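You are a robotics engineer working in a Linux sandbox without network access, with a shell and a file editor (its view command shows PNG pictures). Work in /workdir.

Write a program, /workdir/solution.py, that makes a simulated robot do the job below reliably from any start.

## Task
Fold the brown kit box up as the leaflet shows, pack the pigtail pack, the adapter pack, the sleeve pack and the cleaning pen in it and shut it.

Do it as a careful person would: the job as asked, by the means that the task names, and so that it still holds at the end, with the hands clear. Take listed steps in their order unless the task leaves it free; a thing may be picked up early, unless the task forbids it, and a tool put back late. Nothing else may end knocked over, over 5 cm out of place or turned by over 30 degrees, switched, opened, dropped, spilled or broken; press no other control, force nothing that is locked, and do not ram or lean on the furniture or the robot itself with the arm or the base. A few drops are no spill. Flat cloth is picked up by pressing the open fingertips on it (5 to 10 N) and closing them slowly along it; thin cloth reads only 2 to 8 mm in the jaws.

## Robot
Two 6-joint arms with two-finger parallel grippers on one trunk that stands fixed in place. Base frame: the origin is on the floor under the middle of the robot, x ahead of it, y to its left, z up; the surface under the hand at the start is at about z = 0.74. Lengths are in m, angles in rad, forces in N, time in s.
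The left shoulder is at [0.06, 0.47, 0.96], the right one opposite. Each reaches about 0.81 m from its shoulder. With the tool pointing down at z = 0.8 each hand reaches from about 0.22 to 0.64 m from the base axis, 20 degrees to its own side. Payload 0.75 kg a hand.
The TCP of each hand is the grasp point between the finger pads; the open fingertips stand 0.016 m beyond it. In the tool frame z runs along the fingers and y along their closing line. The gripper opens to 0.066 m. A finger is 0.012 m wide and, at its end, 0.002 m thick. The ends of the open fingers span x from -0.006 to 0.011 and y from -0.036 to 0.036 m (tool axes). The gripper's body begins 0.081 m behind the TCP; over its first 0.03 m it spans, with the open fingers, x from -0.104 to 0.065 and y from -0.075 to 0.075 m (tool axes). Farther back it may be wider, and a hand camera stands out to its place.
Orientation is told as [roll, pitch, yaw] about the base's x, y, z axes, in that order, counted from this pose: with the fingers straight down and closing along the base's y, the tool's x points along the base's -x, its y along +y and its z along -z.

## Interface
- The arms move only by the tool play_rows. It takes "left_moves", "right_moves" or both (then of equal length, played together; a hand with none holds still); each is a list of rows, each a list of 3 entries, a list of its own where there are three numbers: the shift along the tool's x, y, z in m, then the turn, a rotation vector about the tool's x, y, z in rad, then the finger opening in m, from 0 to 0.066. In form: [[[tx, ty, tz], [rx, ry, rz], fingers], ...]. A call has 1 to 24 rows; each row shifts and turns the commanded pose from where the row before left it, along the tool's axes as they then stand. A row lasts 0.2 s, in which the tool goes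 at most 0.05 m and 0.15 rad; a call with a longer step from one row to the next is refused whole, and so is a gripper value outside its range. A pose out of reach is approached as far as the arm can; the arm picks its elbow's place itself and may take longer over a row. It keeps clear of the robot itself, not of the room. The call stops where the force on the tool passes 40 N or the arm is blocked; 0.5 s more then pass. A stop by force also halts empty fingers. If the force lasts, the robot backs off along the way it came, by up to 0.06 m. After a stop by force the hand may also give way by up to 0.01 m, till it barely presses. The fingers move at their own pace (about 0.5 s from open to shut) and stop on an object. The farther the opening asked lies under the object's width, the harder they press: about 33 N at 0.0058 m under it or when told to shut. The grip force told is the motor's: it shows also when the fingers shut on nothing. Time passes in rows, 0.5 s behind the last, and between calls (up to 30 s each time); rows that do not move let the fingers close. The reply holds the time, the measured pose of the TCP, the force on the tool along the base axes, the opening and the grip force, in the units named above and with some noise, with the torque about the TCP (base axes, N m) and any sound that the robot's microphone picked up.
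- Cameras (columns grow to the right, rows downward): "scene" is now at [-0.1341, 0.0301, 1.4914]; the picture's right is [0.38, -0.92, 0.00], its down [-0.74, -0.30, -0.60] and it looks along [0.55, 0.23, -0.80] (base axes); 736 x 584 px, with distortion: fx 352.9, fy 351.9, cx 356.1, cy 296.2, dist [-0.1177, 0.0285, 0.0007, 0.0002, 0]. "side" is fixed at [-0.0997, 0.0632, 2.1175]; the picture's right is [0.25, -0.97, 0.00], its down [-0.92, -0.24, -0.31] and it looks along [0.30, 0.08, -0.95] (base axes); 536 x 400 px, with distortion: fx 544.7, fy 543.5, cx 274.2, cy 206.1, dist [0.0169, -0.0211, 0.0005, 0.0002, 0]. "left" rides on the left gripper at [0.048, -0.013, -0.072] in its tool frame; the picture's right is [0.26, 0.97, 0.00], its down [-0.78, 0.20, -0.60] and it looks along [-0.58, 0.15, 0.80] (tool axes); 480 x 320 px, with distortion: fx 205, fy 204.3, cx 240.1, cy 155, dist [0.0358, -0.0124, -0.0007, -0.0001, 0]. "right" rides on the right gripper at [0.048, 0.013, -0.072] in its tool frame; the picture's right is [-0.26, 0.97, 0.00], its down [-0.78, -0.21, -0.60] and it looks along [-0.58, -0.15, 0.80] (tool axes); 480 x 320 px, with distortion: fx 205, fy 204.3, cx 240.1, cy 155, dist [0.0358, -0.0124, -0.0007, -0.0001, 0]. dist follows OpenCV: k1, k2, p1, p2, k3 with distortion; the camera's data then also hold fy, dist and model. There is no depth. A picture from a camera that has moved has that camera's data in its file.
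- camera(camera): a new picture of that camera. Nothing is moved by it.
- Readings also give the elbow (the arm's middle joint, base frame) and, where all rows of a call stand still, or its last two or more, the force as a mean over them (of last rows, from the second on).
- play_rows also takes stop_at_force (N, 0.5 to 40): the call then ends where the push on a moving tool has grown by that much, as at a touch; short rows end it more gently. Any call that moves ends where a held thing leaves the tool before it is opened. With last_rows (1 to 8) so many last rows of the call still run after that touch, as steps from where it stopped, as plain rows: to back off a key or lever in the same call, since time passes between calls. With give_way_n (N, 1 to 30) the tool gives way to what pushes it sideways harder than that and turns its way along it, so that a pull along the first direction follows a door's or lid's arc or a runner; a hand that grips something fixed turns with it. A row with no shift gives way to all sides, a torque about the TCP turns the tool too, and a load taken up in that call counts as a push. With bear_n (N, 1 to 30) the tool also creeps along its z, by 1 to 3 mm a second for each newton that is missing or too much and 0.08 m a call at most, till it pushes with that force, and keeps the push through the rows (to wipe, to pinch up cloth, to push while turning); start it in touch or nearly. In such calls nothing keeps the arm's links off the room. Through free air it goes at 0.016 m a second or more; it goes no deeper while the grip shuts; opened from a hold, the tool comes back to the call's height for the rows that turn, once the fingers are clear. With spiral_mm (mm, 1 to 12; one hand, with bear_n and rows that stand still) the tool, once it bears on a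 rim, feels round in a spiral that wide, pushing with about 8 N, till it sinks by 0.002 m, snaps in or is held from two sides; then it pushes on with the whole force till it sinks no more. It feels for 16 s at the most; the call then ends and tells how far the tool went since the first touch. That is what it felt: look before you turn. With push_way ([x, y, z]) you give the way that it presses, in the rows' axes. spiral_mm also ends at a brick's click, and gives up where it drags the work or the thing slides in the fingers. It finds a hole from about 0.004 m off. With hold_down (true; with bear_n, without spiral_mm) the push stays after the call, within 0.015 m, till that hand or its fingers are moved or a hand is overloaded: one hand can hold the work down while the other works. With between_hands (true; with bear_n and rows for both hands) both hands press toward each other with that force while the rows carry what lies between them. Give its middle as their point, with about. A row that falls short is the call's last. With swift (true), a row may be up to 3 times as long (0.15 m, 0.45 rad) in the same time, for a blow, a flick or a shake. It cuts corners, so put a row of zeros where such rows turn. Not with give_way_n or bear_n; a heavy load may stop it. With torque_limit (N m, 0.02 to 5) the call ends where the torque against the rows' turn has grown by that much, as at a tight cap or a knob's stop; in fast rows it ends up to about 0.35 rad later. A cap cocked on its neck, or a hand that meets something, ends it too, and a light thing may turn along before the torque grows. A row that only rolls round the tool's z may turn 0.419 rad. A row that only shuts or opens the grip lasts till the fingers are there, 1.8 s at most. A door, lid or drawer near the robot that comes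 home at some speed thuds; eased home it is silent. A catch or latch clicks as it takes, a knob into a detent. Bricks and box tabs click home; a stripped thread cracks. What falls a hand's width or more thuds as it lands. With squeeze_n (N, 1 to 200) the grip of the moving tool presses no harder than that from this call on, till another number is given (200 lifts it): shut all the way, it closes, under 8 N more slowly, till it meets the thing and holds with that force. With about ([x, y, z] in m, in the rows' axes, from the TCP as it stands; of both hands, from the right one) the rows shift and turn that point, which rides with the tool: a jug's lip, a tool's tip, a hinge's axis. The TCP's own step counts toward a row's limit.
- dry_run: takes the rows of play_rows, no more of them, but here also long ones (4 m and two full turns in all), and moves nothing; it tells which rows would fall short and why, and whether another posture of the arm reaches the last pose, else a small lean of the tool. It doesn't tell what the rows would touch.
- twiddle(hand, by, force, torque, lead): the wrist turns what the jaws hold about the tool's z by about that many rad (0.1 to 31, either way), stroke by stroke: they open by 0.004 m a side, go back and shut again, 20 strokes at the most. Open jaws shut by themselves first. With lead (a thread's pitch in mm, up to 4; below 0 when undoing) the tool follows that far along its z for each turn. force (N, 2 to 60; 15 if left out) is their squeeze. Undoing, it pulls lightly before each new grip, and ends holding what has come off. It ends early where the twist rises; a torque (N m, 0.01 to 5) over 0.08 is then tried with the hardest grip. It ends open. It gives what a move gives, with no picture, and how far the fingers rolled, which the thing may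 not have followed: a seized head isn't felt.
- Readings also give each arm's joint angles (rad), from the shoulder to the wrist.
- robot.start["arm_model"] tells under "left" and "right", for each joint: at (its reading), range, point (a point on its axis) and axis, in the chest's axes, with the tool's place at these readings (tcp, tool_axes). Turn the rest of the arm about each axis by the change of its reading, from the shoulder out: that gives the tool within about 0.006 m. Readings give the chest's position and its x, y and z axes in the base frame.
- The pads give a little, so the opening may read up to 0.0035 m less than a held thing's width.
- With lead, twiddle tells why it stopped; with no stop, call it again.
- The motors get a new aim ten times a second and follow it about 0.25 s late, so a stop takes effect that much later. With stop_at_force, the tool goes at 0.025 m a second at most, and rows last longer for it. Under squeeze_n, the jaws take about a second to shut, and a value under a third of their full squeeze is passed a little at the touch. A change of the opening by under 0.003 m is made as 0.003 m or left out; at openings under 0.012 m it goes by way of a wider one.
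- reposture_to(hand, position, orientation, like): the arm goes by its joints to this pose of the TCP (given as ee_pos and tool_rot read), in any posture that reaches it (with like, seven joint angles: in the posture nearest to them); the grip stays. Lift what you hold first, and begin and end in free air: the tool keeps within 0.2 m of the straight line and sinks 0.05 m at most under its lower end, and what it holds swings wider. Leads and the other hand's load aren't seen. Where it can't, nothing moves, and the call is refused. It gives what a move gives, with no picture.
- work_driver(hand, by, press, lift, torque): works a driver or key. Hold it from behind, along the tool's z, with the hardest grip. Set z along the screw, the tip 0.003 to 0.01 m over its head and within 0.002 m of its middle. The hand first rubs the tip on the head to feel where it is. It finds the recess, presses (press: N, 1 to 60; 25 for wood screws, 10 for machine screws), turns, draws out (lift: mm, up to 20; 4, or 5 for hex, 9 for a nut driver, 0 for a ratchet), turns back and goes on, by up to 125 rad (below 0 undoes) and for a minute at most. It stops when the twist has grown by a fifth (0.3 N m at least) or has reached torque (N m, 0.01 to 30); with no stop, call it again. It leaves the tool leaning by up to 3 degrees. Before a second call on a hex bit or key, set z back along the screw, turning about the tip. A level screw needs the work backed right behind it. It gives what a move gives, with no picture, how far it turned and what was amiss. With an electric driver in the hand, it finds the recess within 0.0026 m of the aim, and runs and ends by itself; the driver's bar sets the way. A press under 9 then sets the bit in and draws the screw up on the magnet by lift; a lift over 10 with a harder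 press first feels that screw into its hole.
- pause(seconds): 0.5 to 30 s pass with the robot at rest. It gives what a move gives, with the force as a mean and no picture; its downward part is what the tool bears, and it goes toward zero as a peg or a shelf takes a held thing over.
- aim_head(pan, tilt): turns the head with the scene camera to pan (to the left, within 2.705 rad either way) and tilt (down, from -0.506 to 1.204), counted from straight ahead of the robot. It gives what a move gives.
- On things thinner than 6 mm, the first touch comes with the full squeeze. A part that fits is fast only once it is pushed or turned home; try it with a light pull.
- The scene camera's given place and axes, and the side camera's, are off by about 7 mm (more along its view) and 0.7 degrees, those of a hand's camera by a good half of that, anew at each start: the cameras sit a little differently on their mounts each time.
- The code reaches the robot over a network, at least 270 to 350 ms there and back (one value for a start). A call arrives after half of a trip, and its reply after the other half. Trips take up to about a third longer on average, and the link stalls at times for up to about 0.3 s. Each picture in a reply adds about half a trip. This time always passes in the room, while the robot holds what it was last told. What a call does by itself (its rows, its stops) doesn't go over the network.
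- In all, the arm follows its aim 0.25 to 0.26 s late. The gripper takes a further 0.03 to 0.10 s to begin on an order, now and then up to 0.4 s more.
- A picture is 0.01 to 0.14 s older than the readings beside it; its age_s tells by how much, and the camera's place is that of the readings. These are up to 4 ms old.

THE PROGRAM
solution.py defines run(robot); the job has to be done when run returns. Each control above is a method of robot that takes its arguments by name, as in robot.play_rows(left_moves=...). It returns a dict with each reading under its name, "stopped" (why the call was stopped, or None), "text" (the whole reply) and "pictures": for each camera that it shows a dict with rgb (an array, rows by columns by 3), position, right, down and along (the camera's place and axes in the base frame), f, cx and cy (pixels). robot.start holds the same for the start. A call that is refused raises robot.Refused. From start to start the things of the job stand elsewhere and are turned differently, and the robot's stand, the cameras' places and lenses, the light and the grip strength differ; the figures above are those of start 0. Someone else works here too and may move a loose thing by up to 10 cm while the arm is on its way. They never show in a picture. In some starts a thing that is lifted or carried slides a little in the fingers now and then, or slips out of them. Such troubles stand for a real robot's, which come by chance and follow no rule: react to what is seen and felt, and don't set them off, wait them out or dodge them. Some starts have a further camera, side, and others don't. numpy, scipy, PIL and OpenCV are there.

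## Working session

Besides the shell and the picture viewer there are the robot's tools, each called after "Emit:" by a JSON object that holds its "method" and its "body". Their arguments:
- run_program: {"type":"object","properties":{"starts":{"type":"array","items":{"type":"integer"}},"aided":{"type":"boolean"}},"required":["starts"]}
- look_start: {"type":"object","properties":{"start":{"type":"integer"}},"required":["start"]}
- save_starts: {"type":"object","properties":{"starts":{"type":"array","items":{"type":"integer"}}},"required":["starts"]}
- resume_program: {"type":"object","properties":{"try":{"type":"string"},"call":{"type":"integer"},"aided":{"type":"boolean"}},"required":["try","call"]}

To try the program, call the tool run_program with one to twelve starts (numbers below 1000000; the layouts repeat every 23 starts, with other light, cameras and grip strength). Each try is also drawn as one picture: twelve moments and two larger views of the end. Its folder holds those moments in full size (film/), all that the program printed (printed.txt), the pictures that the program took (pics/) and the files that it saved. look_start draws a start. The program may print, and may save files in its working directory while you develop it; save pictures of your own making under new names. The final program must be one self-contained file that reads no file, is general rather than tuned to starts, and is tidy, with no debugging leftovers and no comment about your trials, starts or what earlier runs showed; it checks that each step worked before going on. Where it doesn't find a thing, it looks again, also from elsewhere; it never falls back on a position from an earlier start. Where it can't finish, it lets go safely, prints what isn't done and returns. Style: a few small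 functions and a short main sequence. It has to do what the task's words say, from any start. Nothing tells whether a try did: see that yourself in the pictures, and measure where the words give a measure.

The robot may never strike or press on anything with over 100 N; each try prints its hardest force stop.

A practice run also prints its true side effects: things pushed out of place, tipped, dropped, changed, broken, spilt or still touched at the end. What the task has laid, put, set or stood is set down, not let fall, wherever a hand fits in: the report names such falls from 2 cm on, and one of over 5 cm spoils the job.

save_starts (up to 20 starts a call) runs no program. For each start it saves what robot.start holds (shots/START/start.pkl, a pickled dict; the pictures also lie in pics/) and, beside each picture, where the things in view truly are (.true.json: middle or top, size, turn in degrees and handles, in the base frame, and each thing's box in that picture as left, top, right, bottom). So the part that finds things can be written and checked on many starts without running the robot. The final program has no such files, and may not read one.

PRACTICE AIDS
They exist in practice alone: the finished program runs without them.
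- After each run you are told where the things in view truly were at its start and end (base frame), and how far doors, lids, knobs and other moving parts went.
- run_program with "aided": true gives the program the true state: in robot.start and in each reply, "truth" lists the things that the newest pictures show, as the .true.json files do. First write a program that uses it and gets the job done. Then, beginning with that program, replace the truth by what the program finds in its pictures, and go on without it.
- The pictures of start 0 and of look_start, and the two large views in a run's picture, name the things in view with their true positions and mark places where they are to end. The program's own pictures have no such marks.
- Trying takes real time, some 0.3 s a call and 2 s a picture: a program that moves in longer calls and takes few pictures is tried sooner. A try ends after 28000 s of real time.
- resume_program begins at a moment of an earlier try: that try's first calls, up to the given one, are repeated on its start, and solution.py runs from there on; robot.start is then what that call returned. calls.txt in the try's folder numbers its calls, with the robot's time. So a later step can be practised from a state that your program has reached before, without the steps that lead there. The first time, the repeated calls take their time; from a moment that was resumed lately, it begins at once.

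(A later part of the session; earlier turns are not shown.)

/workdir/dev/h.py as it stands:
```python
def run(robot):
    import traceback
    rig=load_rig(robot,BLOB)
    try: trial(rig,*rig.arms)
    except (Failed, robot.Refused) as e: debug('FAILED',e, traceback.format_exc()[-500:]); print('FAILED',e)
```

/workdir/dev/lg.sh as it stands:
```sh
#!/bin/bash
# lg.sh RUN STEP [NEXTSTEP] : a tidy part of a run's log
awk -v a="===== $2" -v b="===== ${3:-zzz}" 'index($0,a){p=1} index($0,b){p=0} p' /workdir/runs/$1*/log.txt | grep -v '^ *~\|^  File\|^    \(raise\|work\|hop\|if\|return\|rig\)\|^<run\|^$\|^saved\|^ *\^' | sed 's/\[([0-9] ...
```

```bash
cd /workdir; cat src/70_pack.py src/75_close.py src/80_main.py
```

```text
# ---------------------------------------------------------------- packing

SLOTS = {"pigtail pack": (-36, -30), "adapter pack": (-38, 51), "sleeve pack": (44, -32), "cleaning pen": (8, 28)}
WALL_TOP = Hold("right", (0, -89, 57), tool(0, 35, 90), 15)


def sight_items(rig, names, arm=None):
    """How well each of some items fits on the table beside the box in a new picture, and its pose."""
    view = rig.look(arm)
    plan = Plan(view, clutter(rig, view))
    return plan.find(names, off_edge(rig, plan.grid) > -0.03)


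def loose(rig):
    return [name for name in ITEMS if name not in rig.packed]


def find_items(rig):
    """Look for the loose items with the head, and from several places with a hand for those that the head doesn't see."""
    for arm in rig.arms:
        aside(rig, arm)
    found = sight_items(rig, loose(rig))
    hidden = [name for name, (score, _) in found.items() if score < 0.3]
    for x, y, spin in ((0.27, -0.15, 180), (0.27, -0.28, 150), (0.27, 0, -170), (0.4, -0.15, 180), (0.4, -0.3, 150)):
        if any(found[name][0] < 0.45 for name in hidden):
            rig.go(rig.right, frame(tool(spin, 15, spin + 180), (x, y, 0.96)), wait=1)
            closer = sight_items(rig, loose(rig), rig.right)
            found.update({name: closer[name] for name in hidden if closer[name][0] > found[name][0]})
    rig.items = {name: pose for name, (score, pose) in found.items() if score > 0.15}
    debug('items', {n[:3]: p.round(3) for n, p in rig.items.items()})


def off_walls(rig, pose):
    """How far the edges of fingers that reach into the tray are from its front wall and its back ears."""
    tip, *edges = place(np.linalg.solve(rig.box, pose), [(0, 0, TIP), (-0.023, 0, -0.033), (0.023, 0, -0.033)])
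    return 0.078 - max(abs(y) for _, y, _ in edges) if np.abs(tip).max() < 0.09 else 1


def plan_carry(rig, name, targets):
    """The best way to take an item to one of some poses: the arm, the opening, the grasp on the item and the pose at the end."""
    item, ways = on_table(*rig.items[name]), []
    for arm, target, spin, lean, tilt, along, gap in product(rig.arms, targets, (0, 180), (20, -20, 0, 27, -27), (0, 9, -9), (0, 0.015, -0.015), (0.02, 0.01)):
        grip = min(ITEMS[name][1] / 1000 + gap, OPEN)
        grasp = tip_at((along, 0, 0.006), tool(spin, lean))
        tilted = hinge(X, Z * 0.006, np.radians(tilt)) @ grasp
        fingers = place(item, [(along + x, s * (grip / 2 + 0.01), 0) for s in (-1, 1) for x in (-0.008, 0.008)])
        margin = min(room(rig, arm, np.array([item @ tilted, target @ grasp]), grip).min(), off_items(rig, fingers, name).min() + 0.006,
                     off_walls(rig, target @ grasp))
        if margin > 0:
            cost = abs(between(item, target)[2]) / 1000 - min(margin, 0.01) + abs(tilt) / 3000 + abs(along) / 5 + abs(lean) / 30000 - gap / 5 + 0.002 * (arm is rig.left)
            ways.append((cost, arm, grip, tilted, target @ grasp))
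    for _, arm, grip, grasp, end in sorted(ways, key=lambda way: way[0]):
        if all(map(arm.at_ease, (raised(backed(item @ grasp, 0.075), 110), item @ grasp, raised(end, 85), end))):
            return arm, grip, grasp, end
    return None


def holds(arm, name):
    return -0.006 < arm.width - ITEMS[name][1] / 1000 < 0.004


def pick(rig, name, targets):
    """Grip an item after a close look; gives the arm and the pose in which it sets the item on a target, or None."""
    for _ in range(3):
        way, before = plan_carry(rig, name, targets), rig.items[name]
        if way is None:
            return None
        arm, grip, grasp, end = way
        aside(rig, other(rig, arm))
        hop(rig, arm, backed(on_table(*before) @ grasp, 0.075), grip, 110)
        score, rig.items[name] = sight_items(rig, loose(rig), arm)[name]
        if score < 0.15:
            return None
        moved = between(on_table(*before), on_table(*rig.items[name]))
        rig.items[name][2] = before[2] + (moved[2] + np.pi / 2) % np.pi - np.pi / 2
        if np.linalg.norm(moved[3:]) < 0.015 and abs(rig.items[name][2] - before[2]) < 0.25:
            start = on_table(*rig.items[name]) @ grasp
            if rig.move({arm: [backed(start, 0.03), start]}, 0.015, wait=1):
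                snap(rig, 'at item', arm, on_table(*rig.items[name]))
                set_grip(rig, arm, 0, 12)
                snap(rig, 'gripped', arm, on_table(*rig.items[name]))
                if holds(arm, name):
                    return arm, end
            return release(rig, arm, grip)


def carry(rig, name, targets):
    """Pick an item up and set it down at one of some poses, or back if the box is moved meanwhile. Tells whether it is in the tray."""
    picked = pick(rig, name, targets)
    if picked is None:
        return False
    (arm, end), start = picked, picked[0].goal
    over = rig.move({arm: [raised(start, 85), raised(end, 85)]}, 0.025)
    if holds(arm, name):
        way = [raised(end, 25), end] if over and locate(rig) < 0.012 else [raised(start, 85), raised(start, 25), start]
        rig.move({arm: way}, 0.012, wait=1)
    snap(rig, 'put', arm)
    inside = np.abs(between(rig.box, arm.pose)[3:5]).max() < 0.085
    release(rig, arm, ITEMS[name][1] / 1000 + 0.008)
    return inside


def slots(rig, name):
    return [rig.box @ frame(turn(Z * yaw), np.r_[SLOTS[name], 3] / 1000) for yaw in (np.pi / 2, -np.pi / 2)]


def draw_nearer(rig, name):
    """Press on an item that no grasp reaches and draw it a little toward where the hands reach well."""
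    top = np.r_[rig.items[name][:2], TABLE + ITEMS[name][2] / 1000 + 0.002]
    ends = [top + 0.05 * heading(bearing) for bearing in range(0, 360, 15)]
    end = min(ends, key=lambda end: np.linalg.norm(end[:2] - (0.38, -0.13)) - min(off_items(rig, end, name), 0.04) / 2)
    arm = rig.right if reaching(rig, rig.right, (top, end)) is not None else rig.left
    rotation = reaching(rig, arm, (top, end))
    if rotation is None:
        raise Failed(f"the {name} is out of reach")
    aside(rig, other(rig, arm))
    hop(rig, arm, tip_at(top + 0.015 * Z, rotation), 0)
    press(rig, arm, tip_at(top, rotation), 7)
    lead = 7 * (0.4 * unit(end - top) - Z)
    rig.move({arm: [Mark(tip_at(top, rotation), lead), Mark(tip_at(end, rotation), lead)]}, 0.008, wait=1)
    snap(rig, 'drawn', arm)
    aside(rig, arm)


def move_item(rig, name, targets):
    """Bring an item to one of some poses, or else nearer. Tells whether it is in the tray."""
    if plan_carry(rig, name, targets) is None:
        return draw_nearer(rig, name)
    return carry(rig, name, targets)


def outline(name, poses):
    """Points round an item that lies at each x, y and yaw."""
    half = np.add(ITEMS[name][:2], (40 * (name == "cleaning pen"), 0)) / 2000
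    rim = np.array([(x * half[0], y * half[1], 0) for x, y in product((-1, 0, 1), repeat=2)])
    return np.array([place(on_table(*pose), rim) for pose in np.reshape(poses, (-1, 3))])


def off_strip(box, points, half, end):
    """How far points are from a strip along the box that ends at some y."""
    x, y, _ = np.moveaxis(place(np.linalg.inv(box), points), -1, 0)
    return np.maximum(np.abs(x) - half, end - y)


def off_work(stations, points):
    """How far points are from the blank where it is folded, and from the hands that work on its front at the last of those places."""
    strips = [(box, half, end) for box in stations for half, end in ((0.165, -0.17), (0.105, -0.22))]
    strips += [(stations[-1], 0.105, -0.26), (stations[-1] @ frame(position=-0.015 * X), 0.035, -0.3)]
    return np.min([off_strip(box, points, half, end) for box, half, end in strips], 0)


def free_spots(rig, name, stations, least):
    """Some poses on the table for an item that are out of the way by at least some margin."""
    poses = np.array(list(product(np.arange(0.26, 0.63, 0.015), np.arange(-0.3, 0.25, 0.015), np.arange(4) * np.pi / 4)))
    points = outline(name, poses)
    margin = np.min([off_work(stations, points) - 0.005, off_work([rig.box], points) + 0.045, off_items(rig, points, name) - 0.02,
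                     off_leaflet(rig, points) - 0.03, off_edge(rig, points) - 0.015], 0).min(1)
    margin = np.minimum(margin, 0.62 - np.min([np.linalg.norm(poses[:, :2] - arm.points[1, :2], axis=1) for arm in rig.arms], 0))
    cost = np.linalg.norm(poses[:, :2] - (0.38, -0.13), axis=1) / 20 - np.minimum(margin, 0.012)
    debug('   spots', name, [(poses[k].round(3), margin[k].round(3)) for k in np.argsort(cost)[:2]])
    return [on_table(*poses[k]) @ frame(turn(Z * half)) for k in np.argsort(cost)[:4] if margin[k] > least for half in (0, np.pi)]


def clear_table(rig):
    """Move the items that lie where the blank is to be folded."""
    stations = [station(rig, site, True) for site in (side_site(rig, "far"), side_site(rig, "near"), front_site(rig))]
    find_items(rig)
    for _ in range(8):
        blocking = sorted((off_work(stations, outline(name, pose)).min(), name) for name, pose in rig.items.items())
        moves = [(name, spots) for gap, name in blocking if gap < 0 and (spots := free_spots(rig, name, stations, max(gap, -0.012)))]
        debug('blocking', [(round(g, 3), n) for g, n in blocking if g < 0], [(n, s[0][:2, 3]) for n, s in moves])
        if not moves:
            break
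        move_item(rig, *moves[0])
        find_items(rig)
    aside(rig, rig.right)


def pack_one(rig):
    """Slide the tray to where the right hand reaches into it, and put the nearest item in."""
    site = Site(0.34, 0.07, [(rig.right, spot(np.eye(4), (0, 51, 9), tool(90, 20, 90)), OPEN)])
    locate(rig)
    if off_site(rig, site) > 0.02:
        aside(rig, rig.right)
        bring(rig, site, rear_hold(rig, site), WALL_TOP)
        rig.items = {}
    if not rig.items:
        find_items(rig)
    require(rig.items, "not found: " + ", ".join(loose(rig)))
    name = max(rig.items, key=lambda name: rig.items[name][1])
    if move_item(rig, name, slots(rig, name)):
        rig.packed.add(name)
        del rig.items[name]
    else:
        rig.items = {}


def pack(rig):
    """Put the items in, and look that none is left on the table."""
    rig.items = {}
    for _ in range(14):
        if loose(rig):
            pack_one(rig)
    aside(rig, rig.right)
    things(rig)
    if not loose(rig):
        rig.packed -= {name for name, (score, _) in sight_items(rig, ITEMS).items() if score > 0.3}
    require(not loose(rig), "not packed: " + ", ".join(loose(rig)))


# ---------------------------------------------------------------- the lid

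BEHIND = spot(np.eye(4), (-30, 385, 16), tool(0, 52, -90))


def on_lid(x, y=208):
    return Hold("right", (x, y, 6), tool(70, 35, 80))


def fold_flap(rig):
    """Crease the flap only so far that it stays springy: it is what keeps the lid shut."""
    settle(rig, Site(0.36, -0.11, [on_lid(0, 200).on(rig), (rig.left, BEHIND, 0)]), on_lid(0, 200), WALL_TOP)
    fold(rig, rig.left, "flap", 44.2, -90, 115, leans=(25, 45))


def fold_wing(rig, end):
    """Fold a wing flat onto the lid, so that it springs back no further than upright."""
    s = ENDS[end]
    holder, where = on_lid(-35 * s), {"far": (0.36, -0.11), "near": (0.403, -0.125)}[end]
    settle(rig, Site(*where, [at_edge(rig.left, end + " wing", 43, 90 * s, 10 * s), holder.on(rig)]), holder, WALL_TOP)
    fold(rig, rig.left, end + " wing", 43.2, 90 * s, 178, (10 * s, 22 * s), 12)


def on_panel(name, point, back, lid, flap=0):
    """Where a point of the flat blank is when the back wall, the lid and the flap stand at some angles."""
    return 1000 * place(panel_poses(np.eye(4), {"back wall": back, "lid": lid, "flap": flap})[name], np.divide(point, 1000))


def on_wing(back):
    """The tool's pose on the box for holding the near wing when the back wall stands at an angle."""
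    rotation = turn(X * np.radians(back)) @ turn(Y * np.radians(10)) @ tool(-90, np.interp(back, (0, 40), (-15, 20)) - back, 90)
    return spot(np.eye(4), on_panel("lid", (-83.5, 245, 22), back, 0), rotation)


def lift_lid(rig):
    """Take the lid by its near wing and raise it with the back wall, so that it stays ajar of the table."""
    left, site = rig.left, Site(0.375, -0.11, [(rig.left, on_wing(0), 0.04), (rig.left, on_wing(66), 0.04), (rig.left, BEHIND, 0), WALL_TOP.on(rig)])
    bring(rig, site, WALL_TOP, rear_hold(rig, site))
    hop(rig, left, rig.box @ on_wing(0), 0.04, 100)
    set_grip(rig, left, 0, 8)
    snap(rig, 'pinched', left)
    require(left.width > 0.001, "the wing is not between the fingers")
    work(rig, left, [rig.box @ on_wing(back) for back in (5, 10, 20, 30, 40, 50, 60, 66, 50, 40, 30, 20)], 12, wait=1)
    set_grip(rig, left, 30)
    rig.go(left, backed(left.goal, 0.06))
    hop(rig, left, rig.box @ BEHIND, 0, 140)
    locate(rig, {"back wall": 15})
    snap(rig, 'behind', left)
    require(rig.folds["back wall"] > 7, "the lid does not stay raised")


def lid_angle(rig):
    """Look how far the lid has come over: 0 when it lies flat, 180 when it is shut."""
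    guesses = ((90, 90, 90), (85, 70, 60), (85, 52, 45), (65, 45, 60), (42, 32, 60), (15, 0, 60))
    locate(rig, *(dict(zip(("back wall", "lid", "flap"), guess)) for guess in guesses))
    return rig.folds["back wall"] + rig.folds["lid"]


def swing_lid(rig):
    """Get under the lid and push it over the tray, which the other hand holds down till the flap comes near."""
    left, right = rig.arms
    low = tool(0, 44, 90)

    def behind_lid(t, force=1.5, gap=2):
        back = min(0.88 * t, 90)
        point = on_panel("lid", (-35, 289.5, -gap - 24 * np.tan(np.radians(max(0, 60 - t)))), back, t - back)
        rotation = tool(0, np.interp(t, (30, 70, 130, 160), (52, 60, 58, 50)), -90)
        return pushing(spot(rig.box, point, rotation), rig.box, force * np.array([0, -sin(t), cos(t)]))

    if not right.push.any():
        lid_angle(rig)
        hop(rig, left, rig.box @ BEHIND, 0, 140)
        hop(rig, right, spot(rig.box, (0, -160, 90), low), 0)
    let_go(rig, right)
    if rig.folds["back wall"] + rig.folds["lid"] < 135:
        work(rig, right, [spot(rig.box, (0, -89, 68), low)], 8)
        press(rig, right, spot(rig.box, (0, -89, 58), low), 9)
    work(rig, left, [spot(rig.box, (-30, 305, 16), tool(0, 52, -90))] + [behind_lid(t) for t in (25, 35, 45, *range(60, 141, 10), 147)], 12, wait=1)
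    snap(rig, '147', left)
    if right.push.any():
        let_go(rig, right)
        work(rig, right, [spot(rig.box, (0, -110, 76), low), spot(rig.box, (0, -160, 90), low)], 8)
    work(rig, left, [behind_lid(153), behind_lid(158)], 10, wait=1)
    rig.folds["back wall"] = 90
    require(locate(rig, {"lid": 67, "flap": 60}) < 0.02, "the lid has not come over the tray")
    snap(rig, '158', left)
    rig.go(right, spot(rig.box, (25, -160, 150), tool(0, 25, 90)), frame(position=(0, -0.01, 0.03)) @ straddle(rig, 68, 55).pose, grip=straddle(rig, 68, 55).grip)
    work(rig, right, [straddle(rig, 69, 55)], 6, wait=1)
    snap(rig, 'on flap', right)
    work(rig, left, [behind_lid(158, 0), behind_lid(158, 0, 25)], 8)


def straddle(rig, lid, flap, down=30):
    """The mark with one finger on the lid and the other on its flap."""
    on_top, in_front = on_panel("lid", (25, 292, -1), 90, lid), on_panel("flap", (25, 318.3 + down, -1), 90, lid, flap)
    _, ahead, up = on_top - in_front
    return Mark(spot(rig.box, (on_top + in_front) / 2, tool(0, np.degrees(np.arctan2(up, ahead)), 90)), grip=np.hypot(ahead, up) / 1000)


def insert_flap(rig):
    """Bend the flap in and lower it behind the front wall; if it lands on the wall, the hand is held up and bends it further."""
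    right = rig.right
    for bend in (118, 130, 130):
        for stage in ((70, 72), (71, 95), (72, bend), (76, bend - 3), (80, bend - 12, 22)):
            work(rig, right, [straddle(rig, *stage)], 4, wait=1)
        held_up = 1000 * (right.pose - right.goal)[2, 3] + right.force[2]
        snap(rig, 'in %.1f' % held_up, right)
        if held_up < 10:
            return
    raise Failed("the flap does not go in")


def tuck(rig):
    """Put the flap in and press the lid home, with the other hand behind the back wall."""
    left, right = rig.arms
    rear = tool(90, 35, -90)

    def on_top(lid, lean, grip, force=2):
        return pushing(spot(rig.box, on_panel("lid", (25, 292, -1), 90, lid), tool(0, lean, 90), grip / 2), rig.box, (0, 0, -force), grip / 1000)

    rig.go(left, frame(position=0.09 * rig.box[:3, 1]) @ left.goal, spot(rig.box, (20, 125, 110), rear), spot(rig.box, (20, 118, 45), rear), grip=0.06)
    work(rig, left, [spot(rig.box, (20, 102, 42), rear)], 6, wait=1)
    snap(rig, 'backed', left)
    insert_flap(rig)
    for mark in (on_top(81, 25, 42), on_top(84, 10, 42), on_top(87, 0, 40), on_top(90, 0, 36), on_top(90, 0, 36, 8)):
        work(rig, right, [mark], 4, wait=1)
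    snap(rig, 'home', right)
    work(rig, right, [right.goal, raised(right.goal, 70)], 5)
    aside(rig, right)
    work(rig, left, [spot(rig.box, (20, 125, 45), rear)], 10)
    aside(rig, left)


def shut(rig):
    swing_lid(rig)
    tuck(rig)
    snap(rig, 'shut', rig.left)
    require(lid_angle(rig) > 171, "the lid does not stay shut")


# ---------------------------------------------------------------- the job

STEPS = {
    "find the blank": survey,
    "make room": clear_table,
    "place the blank": place_blank,
    "raise the far side": partial(raise_side, end="far"),
    "raise the near side": partial(raise_side, end="near"),
    "fold the ears in": fold_ears,
    "crease the wall top": crease_wall_top,
    "lock the front wall": lock_front,
    "pack the items": pack,
    "fold the flap": fold_flap,
    "fold the far wing": partial(fold_wing, end="far"),
    "fold the near wing": partial(fold_wing, end="near"),
    "raise the lid": lift_lid,
    "shut the box": shut}


def attempt(rig, name):
    """Try a step a few times, with the hands taken away in between. Tells whether it worked."""
    for _ in range(4):
        try:
            STEPS[name](rig)
            return True
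        except (Failed, rig.robot.Refused) as fault:
            debug('FAILED', name, fault, __import__('traceback').format_exc()[-400:] if 'stopped' in str(fault) else '')
            print(f"Could not {name}: {fault}.")
            withdraw(rig)
    return False


def run(robot):
    rig, names = Rig(robot), list(STEPS)
    for k, name in enumerate(names):
        if not attempt(rig, name):
            return print("Not done:", ", ".join(names[k:]))
    print("The box is folded, packed and shut.")
```

```bash
cd /workdir; cat src/10_geom.py src/20_arm.py
```

```text
import re
from contextlib import suppress
from functools import partial
from itertools import product
from typing import NamedTuple

import cv2
import numpy as np
from scipy.ndimage import map_coordinates, uniform_filter1d
from scipy.optimize import least_squares
from scipy.spatial.transform import Rotation

TABLE = 0.74
CARD = 0.003
OPEN = 0.066
TIP = 0.017  # from the TCP to the fingertips
X, Y, Z = np.eye(3)


class Failed(Exception):
    """A step that did not work."""


def require(condition, fault):
    if not condition:
        raise Failed(fault)


# ---------------------------------------------------------------- geometry

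def turn(vector):
    return cv2.Rodrigues(np.asarray(vector, float))[0]


def turn_of(rotation):
    return Rotation.from_matrix(rotation).as_rotvec()


def frame(rotation=np.eye(3), position=(0, 0, 0)):
    pose = np.eye(4)
    pose[:3, :3], pose[:3, 3] = rotation, position
    return pose


def nudge(six):
    """The pose of a rotation vector and a shift."""
    return frame(turn(six[:3]), six[3:])


def between(a, b):
    """Rotation vector and shift from pose a to pose b, in the axes of a."""
    step = np.linalg.solve(a, b)
    return np.r_[turn_of(step[:3, :3]), step[:3, 3]]


def hinge(axis, point, angle):
    rotation = turn(np.asarray(axis) * angle)
    return frame(rotation, point - rotation @ point)


def on_table(x, y, yaw):
    return frame(turn(Z * yaw), (x, y, TABLE))


def yaw_of(pose):
    return np.arctan2(pose[1, 0], pose[0, 0])


def place(pose, points):
    return np.asarray(points) @ pose[:3, :3].T + pose[:3, 3]


def unit(v):
    return v / (np.linalg.norm(v, axis=-1, keepdims=True) + 1e-12)


def cos(degrees):
    return np.cos(np.radians(degrees))


def sin(degrees):
    return np.sin(np.radians(degrees))


def heading(degrees):
    return np.array([cos(degrees), sin(degrees), 0])


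def tool(spin=0, lean=0, toward=0):
    """Fingers down, spun about the vertical, then leant so that they point toward a bearing (degrees)."""
    leaning = turn(np.cross(heading(toward), Z) * np.radians(lean))
    return leaning @ turn(Z * np.radians(spin)) @ np.diag([-1.0, 1, -1])


def fingertips(pose):
    return place(pose, Z * TIP)


def tip_at(point, rotation, side=0.0):
    """The tool pose that puts the fingertips (or a point aside of them along tool y) at a point."""
    return frame(rotation, np.asarray(point) - rotation @ (0, side, TIP))


# ---------------------------------------------------------------- arms

JOINTS = [0, 1, 3, 4, 5, 6]
SLACK = np.array([2.9, 11.3, 7.3, 2.5, 3.5, 2]) * 1e-3  # how far each joint trails its command
STIFFNESS = np.array([43, 265, 227, 78, 37, 10.4])  # N m per rad
FIRM = 12  # beyond this downward push, in N, a change of the push takes up no more slack
PLATFORM = (0.175, 0.85)  # the x and z within which the robot's own platform lies


def hand_points(poses, grip):
    """The outermost points of the fingers, the gripper's body and the wrist at tool poses."""
    hand = np.array([(x, s * y, z) for s in (-1, 1) for x, y, z in (
        (0, grip / 2 + 0.002, TIP), (0, grip / 2 + 0.031, -0.033), (0.03, grip / 2 + 0.037, -0.06), (-0.03, grip / 2 + 0.037, -0.06),
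        (0, 0.08, -0.08), (0.065, 0.03, -0.08), (-0.104, 0.03, -0.08), (0, 0.04, -0.2))])
    return hand @ np.swapaxes(poses[..., :3, :3], -1, -2) + poses[..., None, :3, 3]


def stop_row(reply):
    """How many rows of a stopped call were played to their end."""
    found = re.search(r"row (\d+)", reply["stopped"])
    return int(found.group(1)) - 1 if found else 0


class Mark(NamedTuple):
    """A true tool pose, the force that the fingertips are to put on things there, and the opening."""
    pose: np.ndarray
    push: np.ndarray = np.zeros(3)
    grip: float = None

    def toward(self, other, part):
        step = between(self.pose, other.pose)
        grip = None if other.grip is None else self.grip + (other.grip - self.grip) * part
        return Mark(self.pose @ nudge(step * part), self.push + (other.push - self.push) * part, grip)


class Arm:
    """One arm's kinematics, with the errors of its readings and what it was last told."""

    def __init__(self, name, reading):
        model = reading["arm_model"][name]
        chest = np.array(reading["chest position"])
        self.name = name
        self.axes = unit(np.array(model["axis"])[JOINTS])
        self.points = np.array(model["point"])[JOINTS] + chest
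        self.rest = np.array(model["at"])[JOINTS]
        self.limits = np.array(model["range"])[JOINTS]
        self.home = frame(turn(turn_of(np.transpose(model["tool_axes"]))), model["tcp"] + chest)
        self.offset, self.bias = np.zeros((2, 6))
        self.grip = OPEN
        self.read(reading)
        self.mount = np.linalg.solve(self.read_pose, camera_pose(reading["pictures"][name]))
        self.restart()

    def chain(self, q):
        """The tool's pose, the joints' axes and a point on each."""
        pose, axes, points = np.eye(4), [], []
        for axis, point, angle in zip(self.axes, self.points, q - self.rest):
            axes.append(pose[:3, :3] @ axis)
            points.append(place(pose, point))
            pose = pose @ hinge(axis, point, angle)
        return pose @ self.home, np.array(axes), np.array(points)

    def solve(self, pose, q):
        """The joint angles near q for a tool pose, or None."""
        for _ in range(40):
            now, axes, points = self.chain(q)
            miss = np.r_[turn_of(pose[:3, :3] @ now[:3, :3].T), pose[:3, 3] - now[:3, 3]]
            if np.abs(miss).max() < 2e-5:
                return q
            jac = np.c_[axes, np.cross(axes, now[:3, 3] - points)].T
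            step = np.linalg.solve(jac.T @ jac + 1e-6 * np.eye(6), jac.T @ miss)
            q = q + step * min(1, 0.4 / np.abs(step).max())
        return None

    def read(self, reading):
        rotation = Rotation.from_euler("xyz", reading[self.name + "_tool_rot"]).as_matrix()
        self.read_pose = frame(rotation @ tool(), reading[self.name + "_ee_pos"])
        self.q = np.array(reading[self.name + "_joint angles"])[JOINTS]
        finer = self.solve(self.read_pose, self.q)
        if finer is not None and np.abs(finer - self.q).max() < 0.02:
            self.q = finer
        self.force = np.array(reading[self.name + "_force"])
        self.width, self.grip_force = reading[self.name + "_grip_width"], reading[self.name + "_grip_force"]

    def restart(self):
        """The commanded pose is the measured one: at the start and after a stop."""
        self.slack, self.bend, self.lead = np.zeros((3, 6))
        self.push, self.kept_off = np.zeros(3), 0
        self.catch_up()

    def catch_up(self):
        """Reckon the commanded pose from the measured one."""
        self.command, self.aim = self.chain(self.q + self.lead)[0], self.q

    def learn(self):
        """At rest in free air, what the joints fall short by tells how much more to lead them."""
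        if not self.kept_off:
            self.bias = self.bias + 0.3 * np.clip(self.aim - self.q, -0.025, 0.025)

    @property
    def pose(self):
        """Where the tool truly is."""
        return self.chain(self.q + self.offset)[0]

    @property
    def goal(self):
        """Where the tool is meant to be."""
        return self.chain(self.aim + self.offset)[0]

    def within_limits(self, q):
        return q is not None and np.all(np.abs(q - self.offset - self.limits.mean(1)) < np.ptp(self.limits, axis=1) / 2 - 0.04)

    def posture(self, pose):
        """The true joint angles for a tool pose with the wrist unflipped, or None."""
        for spin in (0, 2, -2):
            q = self.solve(pose, np.r_[self.rest[:3], 0, 1.2, spin])
            if q is not None:
                q[5] = (q[5] + np.pi) % (2 * np.pi) - np.pi
                if self.within_limits(q) and q[4] > 0.15:
                    return q
        return None

    def at_ease(self, pose):
        """Whether a pose is reached with the wrist neither stretched out nor rolled to its end."""
        q = self.posture(pose)
        return q is not None and q[4] > 0.2 and abs(q[5]) < 2.7

    def plan(self, marks, step):
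        """Joint readings, pushes and openings, row by row, on straight lines through marks."""
        last, q, path = Mark(self.goal, self.push, self.grip), self.aim + self.offset, []
        for mark in marks:
            mark = mark if isinstance(mark, Mark) else Mark(mark)
            mark = mark._replace(grip=last.grip if mark.grip is None else mark.grip)
            leg = self.straight(q, last, mark, step) or [(joints, mark.push, mark.grip) for joints in self.swing(q, mark.pose)]
            last, q = mark, leg[-1][0]
            path += [(joints - self.offset, push, grip) for joints, push, grip in leg]
        return path

    def straight(self, q, start, end, step):
        """The rows from one mark to the next, or None where the joints can't follow or the turn is wide."""
        turning, shift = np.linalg.norm(between(start.pose, end.pose).reshape(2, 3), axis=1)
        count, leg = 1 + int(max(shift / step, turning / min(0.12, 16 * step), np.linalg.norm(end.push - start.push) / 3.1)), []
        for part in np.arange(1, count + 1) / count:
            now = start.toward(end, part)
            q = self.solve(now.pose, q)
            if turning > 1.5 or not self.within_limits(q):
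                return None
            leg.append((q, now.push, now.grip))
        return leg

    def swing(self, q, pose):
        """Rows for a wide turn in free air: it goes by the joints, so that the wrist turns the right way round, and arches a little."""
        def arched(part):
            joints = q + part * (end - q)
            over = self.chain(joints)[0]
            over[2, 3] = max(over[2, 3], np.interp(part, (0, 1), heights) + 0.025 * np.sin(np.pi * part))
            higher = self.solve(over, joints)
            return higher if self.within_limits(higher) else joints

        end = self.posture(pose)
        heights = [self.chain(q)[0][2, 3], pose[2, 3]]
        if end is None or min(heights) < TABLE + 0.075:
            raise Failed(f"the {self.name} hand does not reach {pose[:3, 3].round(3)}")
        poses = [self.chain(arched(part))[0] for part in np.linspace(0, 1, 9)]
        steps = np.array([between(a, b) for a, b in zip(poses, poses[1:])])
        count = 1 + int(8 * np.linalg.norm(steps.reshape(-1, 2, 3) / [[0.13], [0.038]], axis=2).max())
        return [arched(part) for part in np.arange(1, count + 1) / count]

    def row(self, q, push, grip):
        """The row that takes the joints to q, led by their slack, by the shoulder's sag and by what a push bends them."""
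        pose, axes, points = self.chain(q)
        levers = np.cross(axes, place(pose, Z * TIP) - points)
        bend = levers @ push / STIFFNESS
        self.slack = np.clip(self.slack + (q - self.aim + (bend - self.bend) * (push[2] > -FIRM)) / 0.003, -1, 1)
        self.bend, self.push, self.grip = bend, push, grip
        self.lead = bend + self.slack * SLACK + self.bias
        reach = np.linalg.norm(place(pose, Z * -0.1)[:2] - points[1, :2])
        self.lead[1] += (reach - 0.37) * (0.03 * self.slack[1] - 0.047) - 0.003
        command = self.chain(q + self.lead)[0]
        nearest = min((x for x, _, z in hand_points(command, grip) if z < PLATFORM[1]), default=1)
        self.kept_off = max(0, min(PLATFORM[0] + 0.005 - nearest, pose[0, 3] - command[0, 3] + 0.01))
        command[0, 3] += self.kept_off
        step = between(self.command, command)
        step *= min(1, 0.049 / (np.linalg.norm(step[3:]) + 1e-9), 0.149 / (np.linalg.norm(step[:3]) + 1e-9))
        self.command, self.aim = self.command @ nudge(step), q
        return [step[3:].tolist(), step[:3].tolist(), float(self.grip)]


class Rig:
    """The robot: its two arms, its cameras and what is known of the box."""

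    def __init__(self, robot):
        self.robot = robot
        self.left, self.right = self.arms = [Arm(name, robot.start) for name in ("left", "right")]
        self.head_error = np.eye(4)
        self.box, self.folds = on_table(0.35, 0.15, 0), {"back wall": 0, "lid": 0}
        self.leaflet, self.edges, self.items, self.packed = None, None, {}, set()
        self.site = self.holder = None
        self.heard = ""

    def note(self, reply):
        self.reply = reply
        self.heard += reply["text"]
        for arm in self.arms:
            arm.read(reply)
        return reply

    def move(self, paths, step=0.035, wait=0, **options):
        """Take each arm through its poses. Tells whether the way was gone without a stop."""
        plans = {arm: arm.plan(marks, step) for arm, marks in paths.items()}
        count = max(map(len, plans.values())) + wait
        for first in range(0, count, 24):
            rows = {arm.name + "_moves": [arm.row(*plan[min(k, len(plan) - 1)]) for k in range(first, min(first + 24, count))]
                    for arm, plan in plans.items()}
            reply = self.note(self.robot.play_rows(**rows, **options))
            log(self, rows, options)
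            if reply["stopped"]:
                return self.resume({arm: plan[min(first + stop_row(reply), len(plan) - 1):] for arm, plan in plans.items()}, step, wait)
            if "out of reach" in reply["text"]:
                self.regain(plans)
                self.reply = reply
                return False
        return True

    def resume(self, rest, step, wait):
        """A stop slackens both arms, so a hand that held presses again. If the stop came from a press, the move goes on with a lighter one."""
        reply = self.reply
        eased = [arm for arm in self.arms if arm.name + " hand" in reply["stopped"] and arm.push[2] < (-FIRM if arm in rest else 0)]
        holding = {arm: [(arm.aim, arm.push, arm.grip)] for arm in self.arms if arm not in rest and arm.push.any()}
        for arm in self.arms:
            arm.restart()
        holding, rest = ({arm: [Mark(arm.chain(q + arm.offset)[0], push * (0.85 if arm in eased else 1), grip) for q, push, grip in plan]
                          for arm, plan in plans.items()} for plans in (holding, rest))
        if holding:
            self.move(holding, 0.004)
        self.reply = reply
        return bool(eased) and self.move(rest, 1.5 * step, wait)

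    def regain(self, moved):
        """After a row that fell short, only free air tells where the command is."""
        for arm in moved:
            arm.catch_up()
        if any(arm.push.any() for arm in moved):
            self.move({arm: [arm.goal, frame(position=0.05 * Z) @ arm.goal] for arm in moved}, 0.01, wait=2)
            self.regain(moved)

    def go(self, arm, *poses, grip=None, step=0.035, wait=0):
        """Move one arm through free air, where it shows if the robot has taken back the command after an overload."""
        arm.grip = arm.grip if grip is None else grip
        if not self.move({arm: poses}, step, wait):
            raise Failed(f"the {arm.name} hand was stopped on its way: {self.reply['stopped']}")
        if np.linalg.norm((arm.pose - arm.goal)[:3, 3]) > 0.03:
            debug('   out of step', arm.name, (arm.pose - arm.goal)[:3, 3])
            arm.catch_up()

    def look(self, arm=None):
        """A picture from a hand, or from the head."""
        name = arm.name if arm else "scene"
        reply = self.robot.camera(camera=name)
        picture, self.heard = reply["pictures"][name], self.heard + reply["text"]
        view = View(picture, arm.pose @ arm.mount if arm else camera_pose(picture) @ self.head_error, arm)
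        log_look(self, reply, view)
        return view
```

```bash
cd /workdir; ls runs | tail -12; W=170 dev/lg.sh 127_start372 near_wing | head -90
```

```text
126_start195
126_start196
126_start257
126_start280
127_start197
127_start200
127_start205
127_start219
127_start303
127_start326
127_start349
127_start372
===== near_wing
located [ 0.423 -0.073] 17.7 {}  
station 0.403 -0.125 [ 0.468 -0.135] 20.0 0.007
located [ 0.426 -0.075] 17.3 {}  
   pressed left 14 9.0 [ 3.5 -2.9 13.9]
station 0.403 -0.125 [ 0.468 -0.135] 20.0 0.007
station 0.403 -0.125 [ 0.448 -0.115] 17.0 0.002
station 0.403 -0.125 [ 0.468 -0.135] 20.0 0.007
station 0.403 -0.125 [ 0.448 -0.115] 17.0 0.002
located [ 0.426 -0.075] 17.4 {}  
   pressed right 15 9.2 [-1.4 -1.4 19.4]
   lag left [ 0.  1. -0.] [ 0.468 -0.135] 20.0
   lag right [-5. -0. -2.] [ 0.468 -0.135] 20.0
located [ 0.471 -0.133] 20.7 {}  
   pressed left 14 8.8 [ 4.4 -3.8 14.8]
station 0.403 -0.125 [ 0.468 -0.135] 20.0 0.007
station 0.403 -0.125 [ 0.468 -0.135] 21.0 0.008
station 0.403 -0.125 [ 0.468 -0.135] 20.0 0.007
station 0.403 -0.125 [ 0.468 -0.135] 21.0 0.008
located [ 0.471 -0.132] 20.8 {}  
   pressed right 20 12.0 [14.6 16.8 22.8]
station 0.403 -0.125 [ 0.468 -0.135] 21.0 0.008
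located [ 0.466 -0.137] 21.5 {}  
1572 seated gf 7.7 shift 0.0  [44 -3  0] [-15  -2   4] F [16 -9 12] w59.1 
1574 lifted gf 0.1  [-2 -1 30] [-58  -5  36] F [ 0  0 -6] w55.9 
located [ 0.464 -0.135] 21.6 {}  
   pressed right 20 11.6 [ 0.6  3.3 23.9]
station 0.403 -0.125 [ 0.468 -0.135] 22.0 0.009
located [ 0.46  -0.139] 22.6 {}  
1601 seated gf 8.0 shift 0.0  [44 -2  0] [-15  -2   5] F [17 -1  6] w59.1 
1604 lifted gf 3.9  [32 -1 28] [-25  -1  33] F [10 -4 -3] w57.7 
1606 set  [46 -2 10] [-9 -1 15] F [ 1 -5  2] w55.9 
located [ 0.459 -0.139] 22.4 {}  
   STOP 1608.3 None left hand short: row 3 (row 3: the arm would meet the robot's body; short by 0.004 m and 0.052 rad)
FAILED fold the near wing the left hand was stopped: None  work(rig, arm, [mark(width + 10, 3, leans[0]), mark(width, 2, leans[0], (0, 0, -2))] + arc[:upright], 8, wait=1
located [ 0.459 -0.136] 22.3 {}  
station 0.403 -0.125 [ 0.468 -0.135] 20.0 0.007
located [ 0.459 -0.136] 22.5 {}  
   pressed right 20 9.5 [-1.6 -1.  21.4]
station 0.403 -0.125 [ 0.468 -0.135] 22.0 0.007
   lag right [-1.  0. -2.] [ 0.468 -0.135] 22.0
located [ 0.464 -0.135] 22.1 {}  
   pressed right 20 11.0 [ 1.6  2.6 22.2]
station 0.403 -0.125 [ 0.468 -0.135] 22.0 0.008
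   STOP 1660.9 None left hand short: row 2 (row 2: the arm would meet the robot's body; short by 0.003 m and 0.07 rad)
FAILED fold the near wing the left hand was stopped: None  work(rig, arm, [mark(width + 10, 3, leans[0]), mark(width, 2, leans[0], (0, 0, -2))] + arc[:upright], 8, wait=1
located [ 0.464 -0.135] 22.0 {}  
station 0.403 -0.125 [ 0.468 -0.135] 20.0 0.007
located [ 0.464 -0.135] 22.1 {}  
   pressed right 20 11.8 [ 9.6 11.  22.2]
station 0.403 -0.125 [ 0.468 -0.135] 22.0 0.008
   STOP 1698.9 None left hand short: row 2 (row 2: the arm would meet the robot's body; short by 0.003 m and 0.052 rad)
FAILED fold the near wing the left hand was stopped: None  work(rig, arm, [mark(width + 10, 3, leans[0]), mark(width, 2, leans[0], (0, 0, -2))] + arc[:upright], 8, wait=1
located [ 0.463 -0.138] 22.3 {}  
station 0.403 -0.125 [ 0.468 -0.135] 20.0 0.007
located [ 0.463 -0.137] 22.4 {}  
   pressed right 20 11.4 [ 0.   2.7 22.7]
station 0.403 -0.125 [ 0.468 -0.135] 22.0 0.007
   STOP 1737.1 None left hand short: row 2 (row 2: the arm would meet the robot's body; short by 0.003 m and 0.07 rad)
FAILED fold the near wing the left hand was stopped: None  work(rig, arm, [mark(width + 10, 3, leans[0]), mark(width, 2, leans[0], (0, 0, -2))] + arc[:upright], 8, wait=1
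```

```bash
cd /workdir; cat mk.py dev/lg.sh; cat dev/fake.py | head -150
```

```text
#!/usr/bin/env python3
"""mk.py [first [final [run]]]: a development build of solution.py that runs these steps, from the run's saved state; mk.py final: the clean build;
mk.py dev/eN.py run step: an experiment from a saved state"""
import sys,glob,base64,zlib,pickle,re
a=sys.argv[1:]
def records(f):
    out=[]; f=open(f,'rb')
    try:
        while 1: out.append(pickle.load(f))
    except EOFError: return out
def blob(runs,step): return '\nBLOB=%r\n'%','.join(one(*(r.split(':')+[step])[:2]) for r in runs.split(','))
def one(run,step):
    d=glob.glob('/workdir/runs/%s*'%run)[0]
    if step[0].isdigit():
        saved=[pickle.load(open(f,'rb')) for f in glob.glob(d+'/*.pkl') if not f.endswith(('moves.pkl','looks.pkl','survey.pkl'))]
        m=[m for m in records(d+'/moves.pkl') if m['t']<=float(step)+.05][-1]; t=m['t']
        saved=sorted((r for r in saved if r['rest']['reply']['time_s']<=t),key=lambda r:r['rest']['reply']['time_s'])
        r=saved[-1] if saved else pickle.loads(zlib.decompress(base64.b64decode(re.search(r"BLOB='(.*)'",open(d+'/solution.py').read()).group(1).split(',')[int(__import__('os').environ.get('K',0))])))
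        r['rest'].update(m.get('rest') or dict(box=m['box'],folds=records(d+'/looks.pkl')[-1]['folds'])); r['rest']['reply']['time_s']=t
        for arm in r['arms']:
            s=m['arms'][arm['name']]; arm.update({k:v for k,v in s.items() if k!='pose'})
            if 'bend' not in s: arm['width']=arm['grip']=float(re.search(arm['name']+'_grip_width: (.*)',m['text']).group(1))
    else: r=pickle.load(open(f'{d}/{step}.pkl','rb'))
    r['rest']['heard']=''; t=r['rest']['reply']['time_s']; r['rest']['reply']['pictures']={}
    print(d.split('/')[-1],[l.strip() for l in open(d+'/calls.txt') if ' %s s'%t in l][:2])
    return base64.b64encode(zlib.compress(pickle.dumps(r))).decode()
if a[:1]==['final']:
    s=''.join(open(f).read() for f in sorted(glob.glob('/workdir/src/[1-8]*.py')))
    s=re.sub(r'(?m)^( *)return snap\(.*\n',r'\1return\n',s)
    s=re.sub(r'(?m)^ *(snap|debug|keep|log|log_look|things|save_rig)\(.*\n','',s)
else:
    s=''.join(open(f).read() for f in sorted(glob.glob('/workdir/src/[0-8]*.py')))
    open('/workdir/dev/core.py','w').write(s)
    if a and a[0].endswith('.py'):
        s+=blob(a[1],a[2])+open('/workdir/dev/h.py').read()+open(a[0]).read()
    else:
        s+='\nFIRST,FINAL=%r,%r\n'%((a+['survey'])[0],a[1] if len(a)>1 else 'shut')+(blob(a[2],(a+[a[0]])[3]) if len(a)>2 else '')+open('/workdir/dev/go.py').read()
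open('/workdir/solution.py','w').write(s); compile(s,'s','exec')
#!/bin/bash
# lg.sh RUN STEP [NEXTSTEP] : a tidy part of a run's log
awk -v a="===== $2" -v b="===== ${3:-zzz}" 'index($0,a){p=1} index($0,b){p=0} p' /workdir/runs/$1*/log.txt | grep -v '^ *~\|^  File\|^    \(raise\|work\|hop\|if\|return\|rig\)\|^<run\|^$\|^saved\|^ *\^' | sed 's/\[([0-9]*, -\?[0-9]*)\(, ([0-9]*, -\?[0-9]*)\)*\]//; s/ (the readings are from.*//; s/out of reach, approached as far as the arm can/short/' | cut -c1-${W:-150} | awk '!/^station/ || $0!=last {print} {last=$0}'
#!/usr/bin/env python3
"""fake.py layouts...: plan the whole job without a robot; tells the closest approach to joint limits, the other hand, the platform and the leaflet"""
import sys,os,json,time,numpy as np
sys.path.insert(0,'/workdir/dev'); import u
os.makedirs('/tmp/fake',exist_ok=True); os.chdir('/tmp/fake')
G={'__name__':'s'}; exec(compile(open('/workdir/solution.py').read(),'solution.py','exec'),G)
V='-v' in sys.argv; rows=[0]; seen={}
def balls(arm,q,g):
    pose,axes,pts=arm.chain(q+arm.offset); h=g*500; s=1 if arm.name=='right' else -1
    B=[(0,k*(h+y),z,r) for k in(-1,1) for y,z,r in((2,14,3),(6,-2,7),(10,-18,11),(15,-36,16),(18,-58,20))]
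    B+=[(x,y,-97,17) for y in(-60,-30,0,30,60) for x in(-12,12)]+[(-83,y,z,20) for y in(-5,5) for z in(-98,-108)]+[(-50,0,-110,15),(53,13*s,-78,14),(35,13*s,-95,10)]+[(0,0,z,34) for z in(-130,-165,-200)]
    B=np.array(B)/1000; P=G['place'](pose,B[:,:3]); w=G['place'](pose,(0,0,-.2))
    F=np.array([w+(pts[2]-w)*t for t in np.linspace(0,1,8)])
    return np.vstack([P,F]),np.r_[B[:,3],[.035]*8]
def where():
    f=sys._getframe(2); o=[]
    while f.f_code.co_name not in('run','<module>'): o.append(f.f_code.co_name+(':%d'%f.f_lineno if V else '')); f=f.f_back
    return '<'.join(n for n in o if n.split(':')[0] not in('go','work'))
def move(self,paths,step=0.035,wait=0,**o):
    plans={a:a.plan(m,step) for a,m in paths.items()}; n=max(map(len,plans.values())); worst=gap=plat=leaf=sing=9
    for k in range(n):
        for arm,plan in plans.items():
            arm.sq=o.get("squeeze_n",getattr(arm,"sq",200)); q,p,g=plan[min(k,len(plan)-1)]
            arm.row(q,p,g); c=arm.solve(arm.command,q)
            worst=min(worst,-1 if c is None else (np.ptp(arm.limits,axis=1)/2-np.abs(c-arm.limits.mean(1))).min())
            sing=min(sing,9 if c is None else abs(c[4]))
            arm.q=arm.aim; arm.grip_force=5; arm.width=.056 if arm.grip==0 and getattr(arm,"sq",200)<10 else arm.grip
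        if k%2 and k<n-1: continue
        (A,ra),(B,rb)=S=[balls(a,a.aim,a.width) for a in self.arms]
        gap=min(gap,(np.linalg.norm(A[:,None]-B,axis=2)-ra[:,None]-rb).min())
        for P,r in S:
            plat=min(plat,(np.hypot(np.maximum(P[:,0]-.16,0),np.maximum(P[:,2]-.83,0))-r).min())
            if self.leaflet is not None: leaf=min(leaf,(np.maximum(G['off_leaflet'](self,P)*.866,P[:,2]-1.0)-r).min())
    for tag,v,lim in(('LIMIT',worst,.005),('GAP',gap,float(os.environ.get('GAP',.008))),('PLATFORM',plat,.003),('LEAFLET',leaf,.003),('WRIST',sing,.3)):
        if v<lim: k=(tag,'+'.join(a.name[0] for a in plans),where()); seen[k]=min(seen.get(k,9),round(v,3))
    rows[0]+=n+wait+4; self.reply=dict(stopped=None,time_s=0,text=''); self.heard='click'
    return True
G['Rig'].move=move; G['Arm'].grip_force=5
for n in ('save_rig','snap','things','check'): G[n]=lambda *a,**k:None
G['locate']=lambda rig,*g,**k:(g and rig.folds.update(g[-1] if 'wall top' in g[0] else g[0])) or 0
G['holds']=G['require']=G['ear_is_in']=lambda *a:True
G['Rig'].look=lambda *a:None
G['debug']=lambda *a:print(*a) if a[0] in('FAILED',) or V or a[0]=='station' and a[-1]<.004 else None
lay=json.load(open('/workdir/dev/lay.json')); leaf=json.load(open('/workdir/dev/leaf.json'))
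G['sight_items']=lambda rig,names,arm=None:{n:(1,p.copy()) for n,p in world.items() if n not in rig.packed}
carry,press=G['carry'],G['press']
def carry2(rig,name,targets):
    way=G['plan_carry'](rig,name,targets); ok=carry(rig,name,targets); p=way[3]@np.linalg.inv(way[2]); world[name]=np.r_[p[:2,3],G['yaw_of'](p)]; told.append(name[:3]+way[0].name[0].upper()); return ok
G['carry']=carry2
draw=G['draw_nearer']
def draw2(rig,name):
    G['snap']=lambda rig,tag,arm,*a:tag=='drawn' and world[name].__setitem__(slice(0,2),G['place'](arm.goal,(0,0,.017))[:2]); draw(rig,name); G['snap']=lambda *a:None; told.append('draw-'+name[:3])
G['draw_nearer']=draw2
for s in [a for a in sys.argv[1:] if a.isdigit()]:
    class Robot:
        start=u.start(int(s)); Refused=KeyError
        def __getattr__(s,n): return lambda **k:{}
    rig=G['Rig'](Robot()); L=lay[s]; b=L['brown kit box']; rig.box=G['on_table'](b[0],b[1],np.radians(b[2])); rig.leaflet=G['on_table'](*leaf[s]); rig.edges=np.array(json.load(open('/workdir/dev/edge.json'))[s])
    world={n:np.array([p[0],p[1],np.radians(p[2])]) for n,p in L.items() if 'box' not in n}; rows[0]=0; seen={}; told=[]; t=time.time()
    G['park'](rig); seen={}
    try:
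        for name,step in list(G['STEPS'].items())[1:]: step(rig)
    except G['Failed'] as e:
        print('FAILED',name,e,rig.box[:2,3],np.degrees(G['yaw_of'](rig.box)))
        if V: import traceback; traceback.print_exc(file=sys.stdout)
    print('layout',s,'about %d s'%(rows[0]*.2),*told,'(%.0f s)'%(time.time()-t))
    for k,v in seen.items(): print('   ',v,*k)
```

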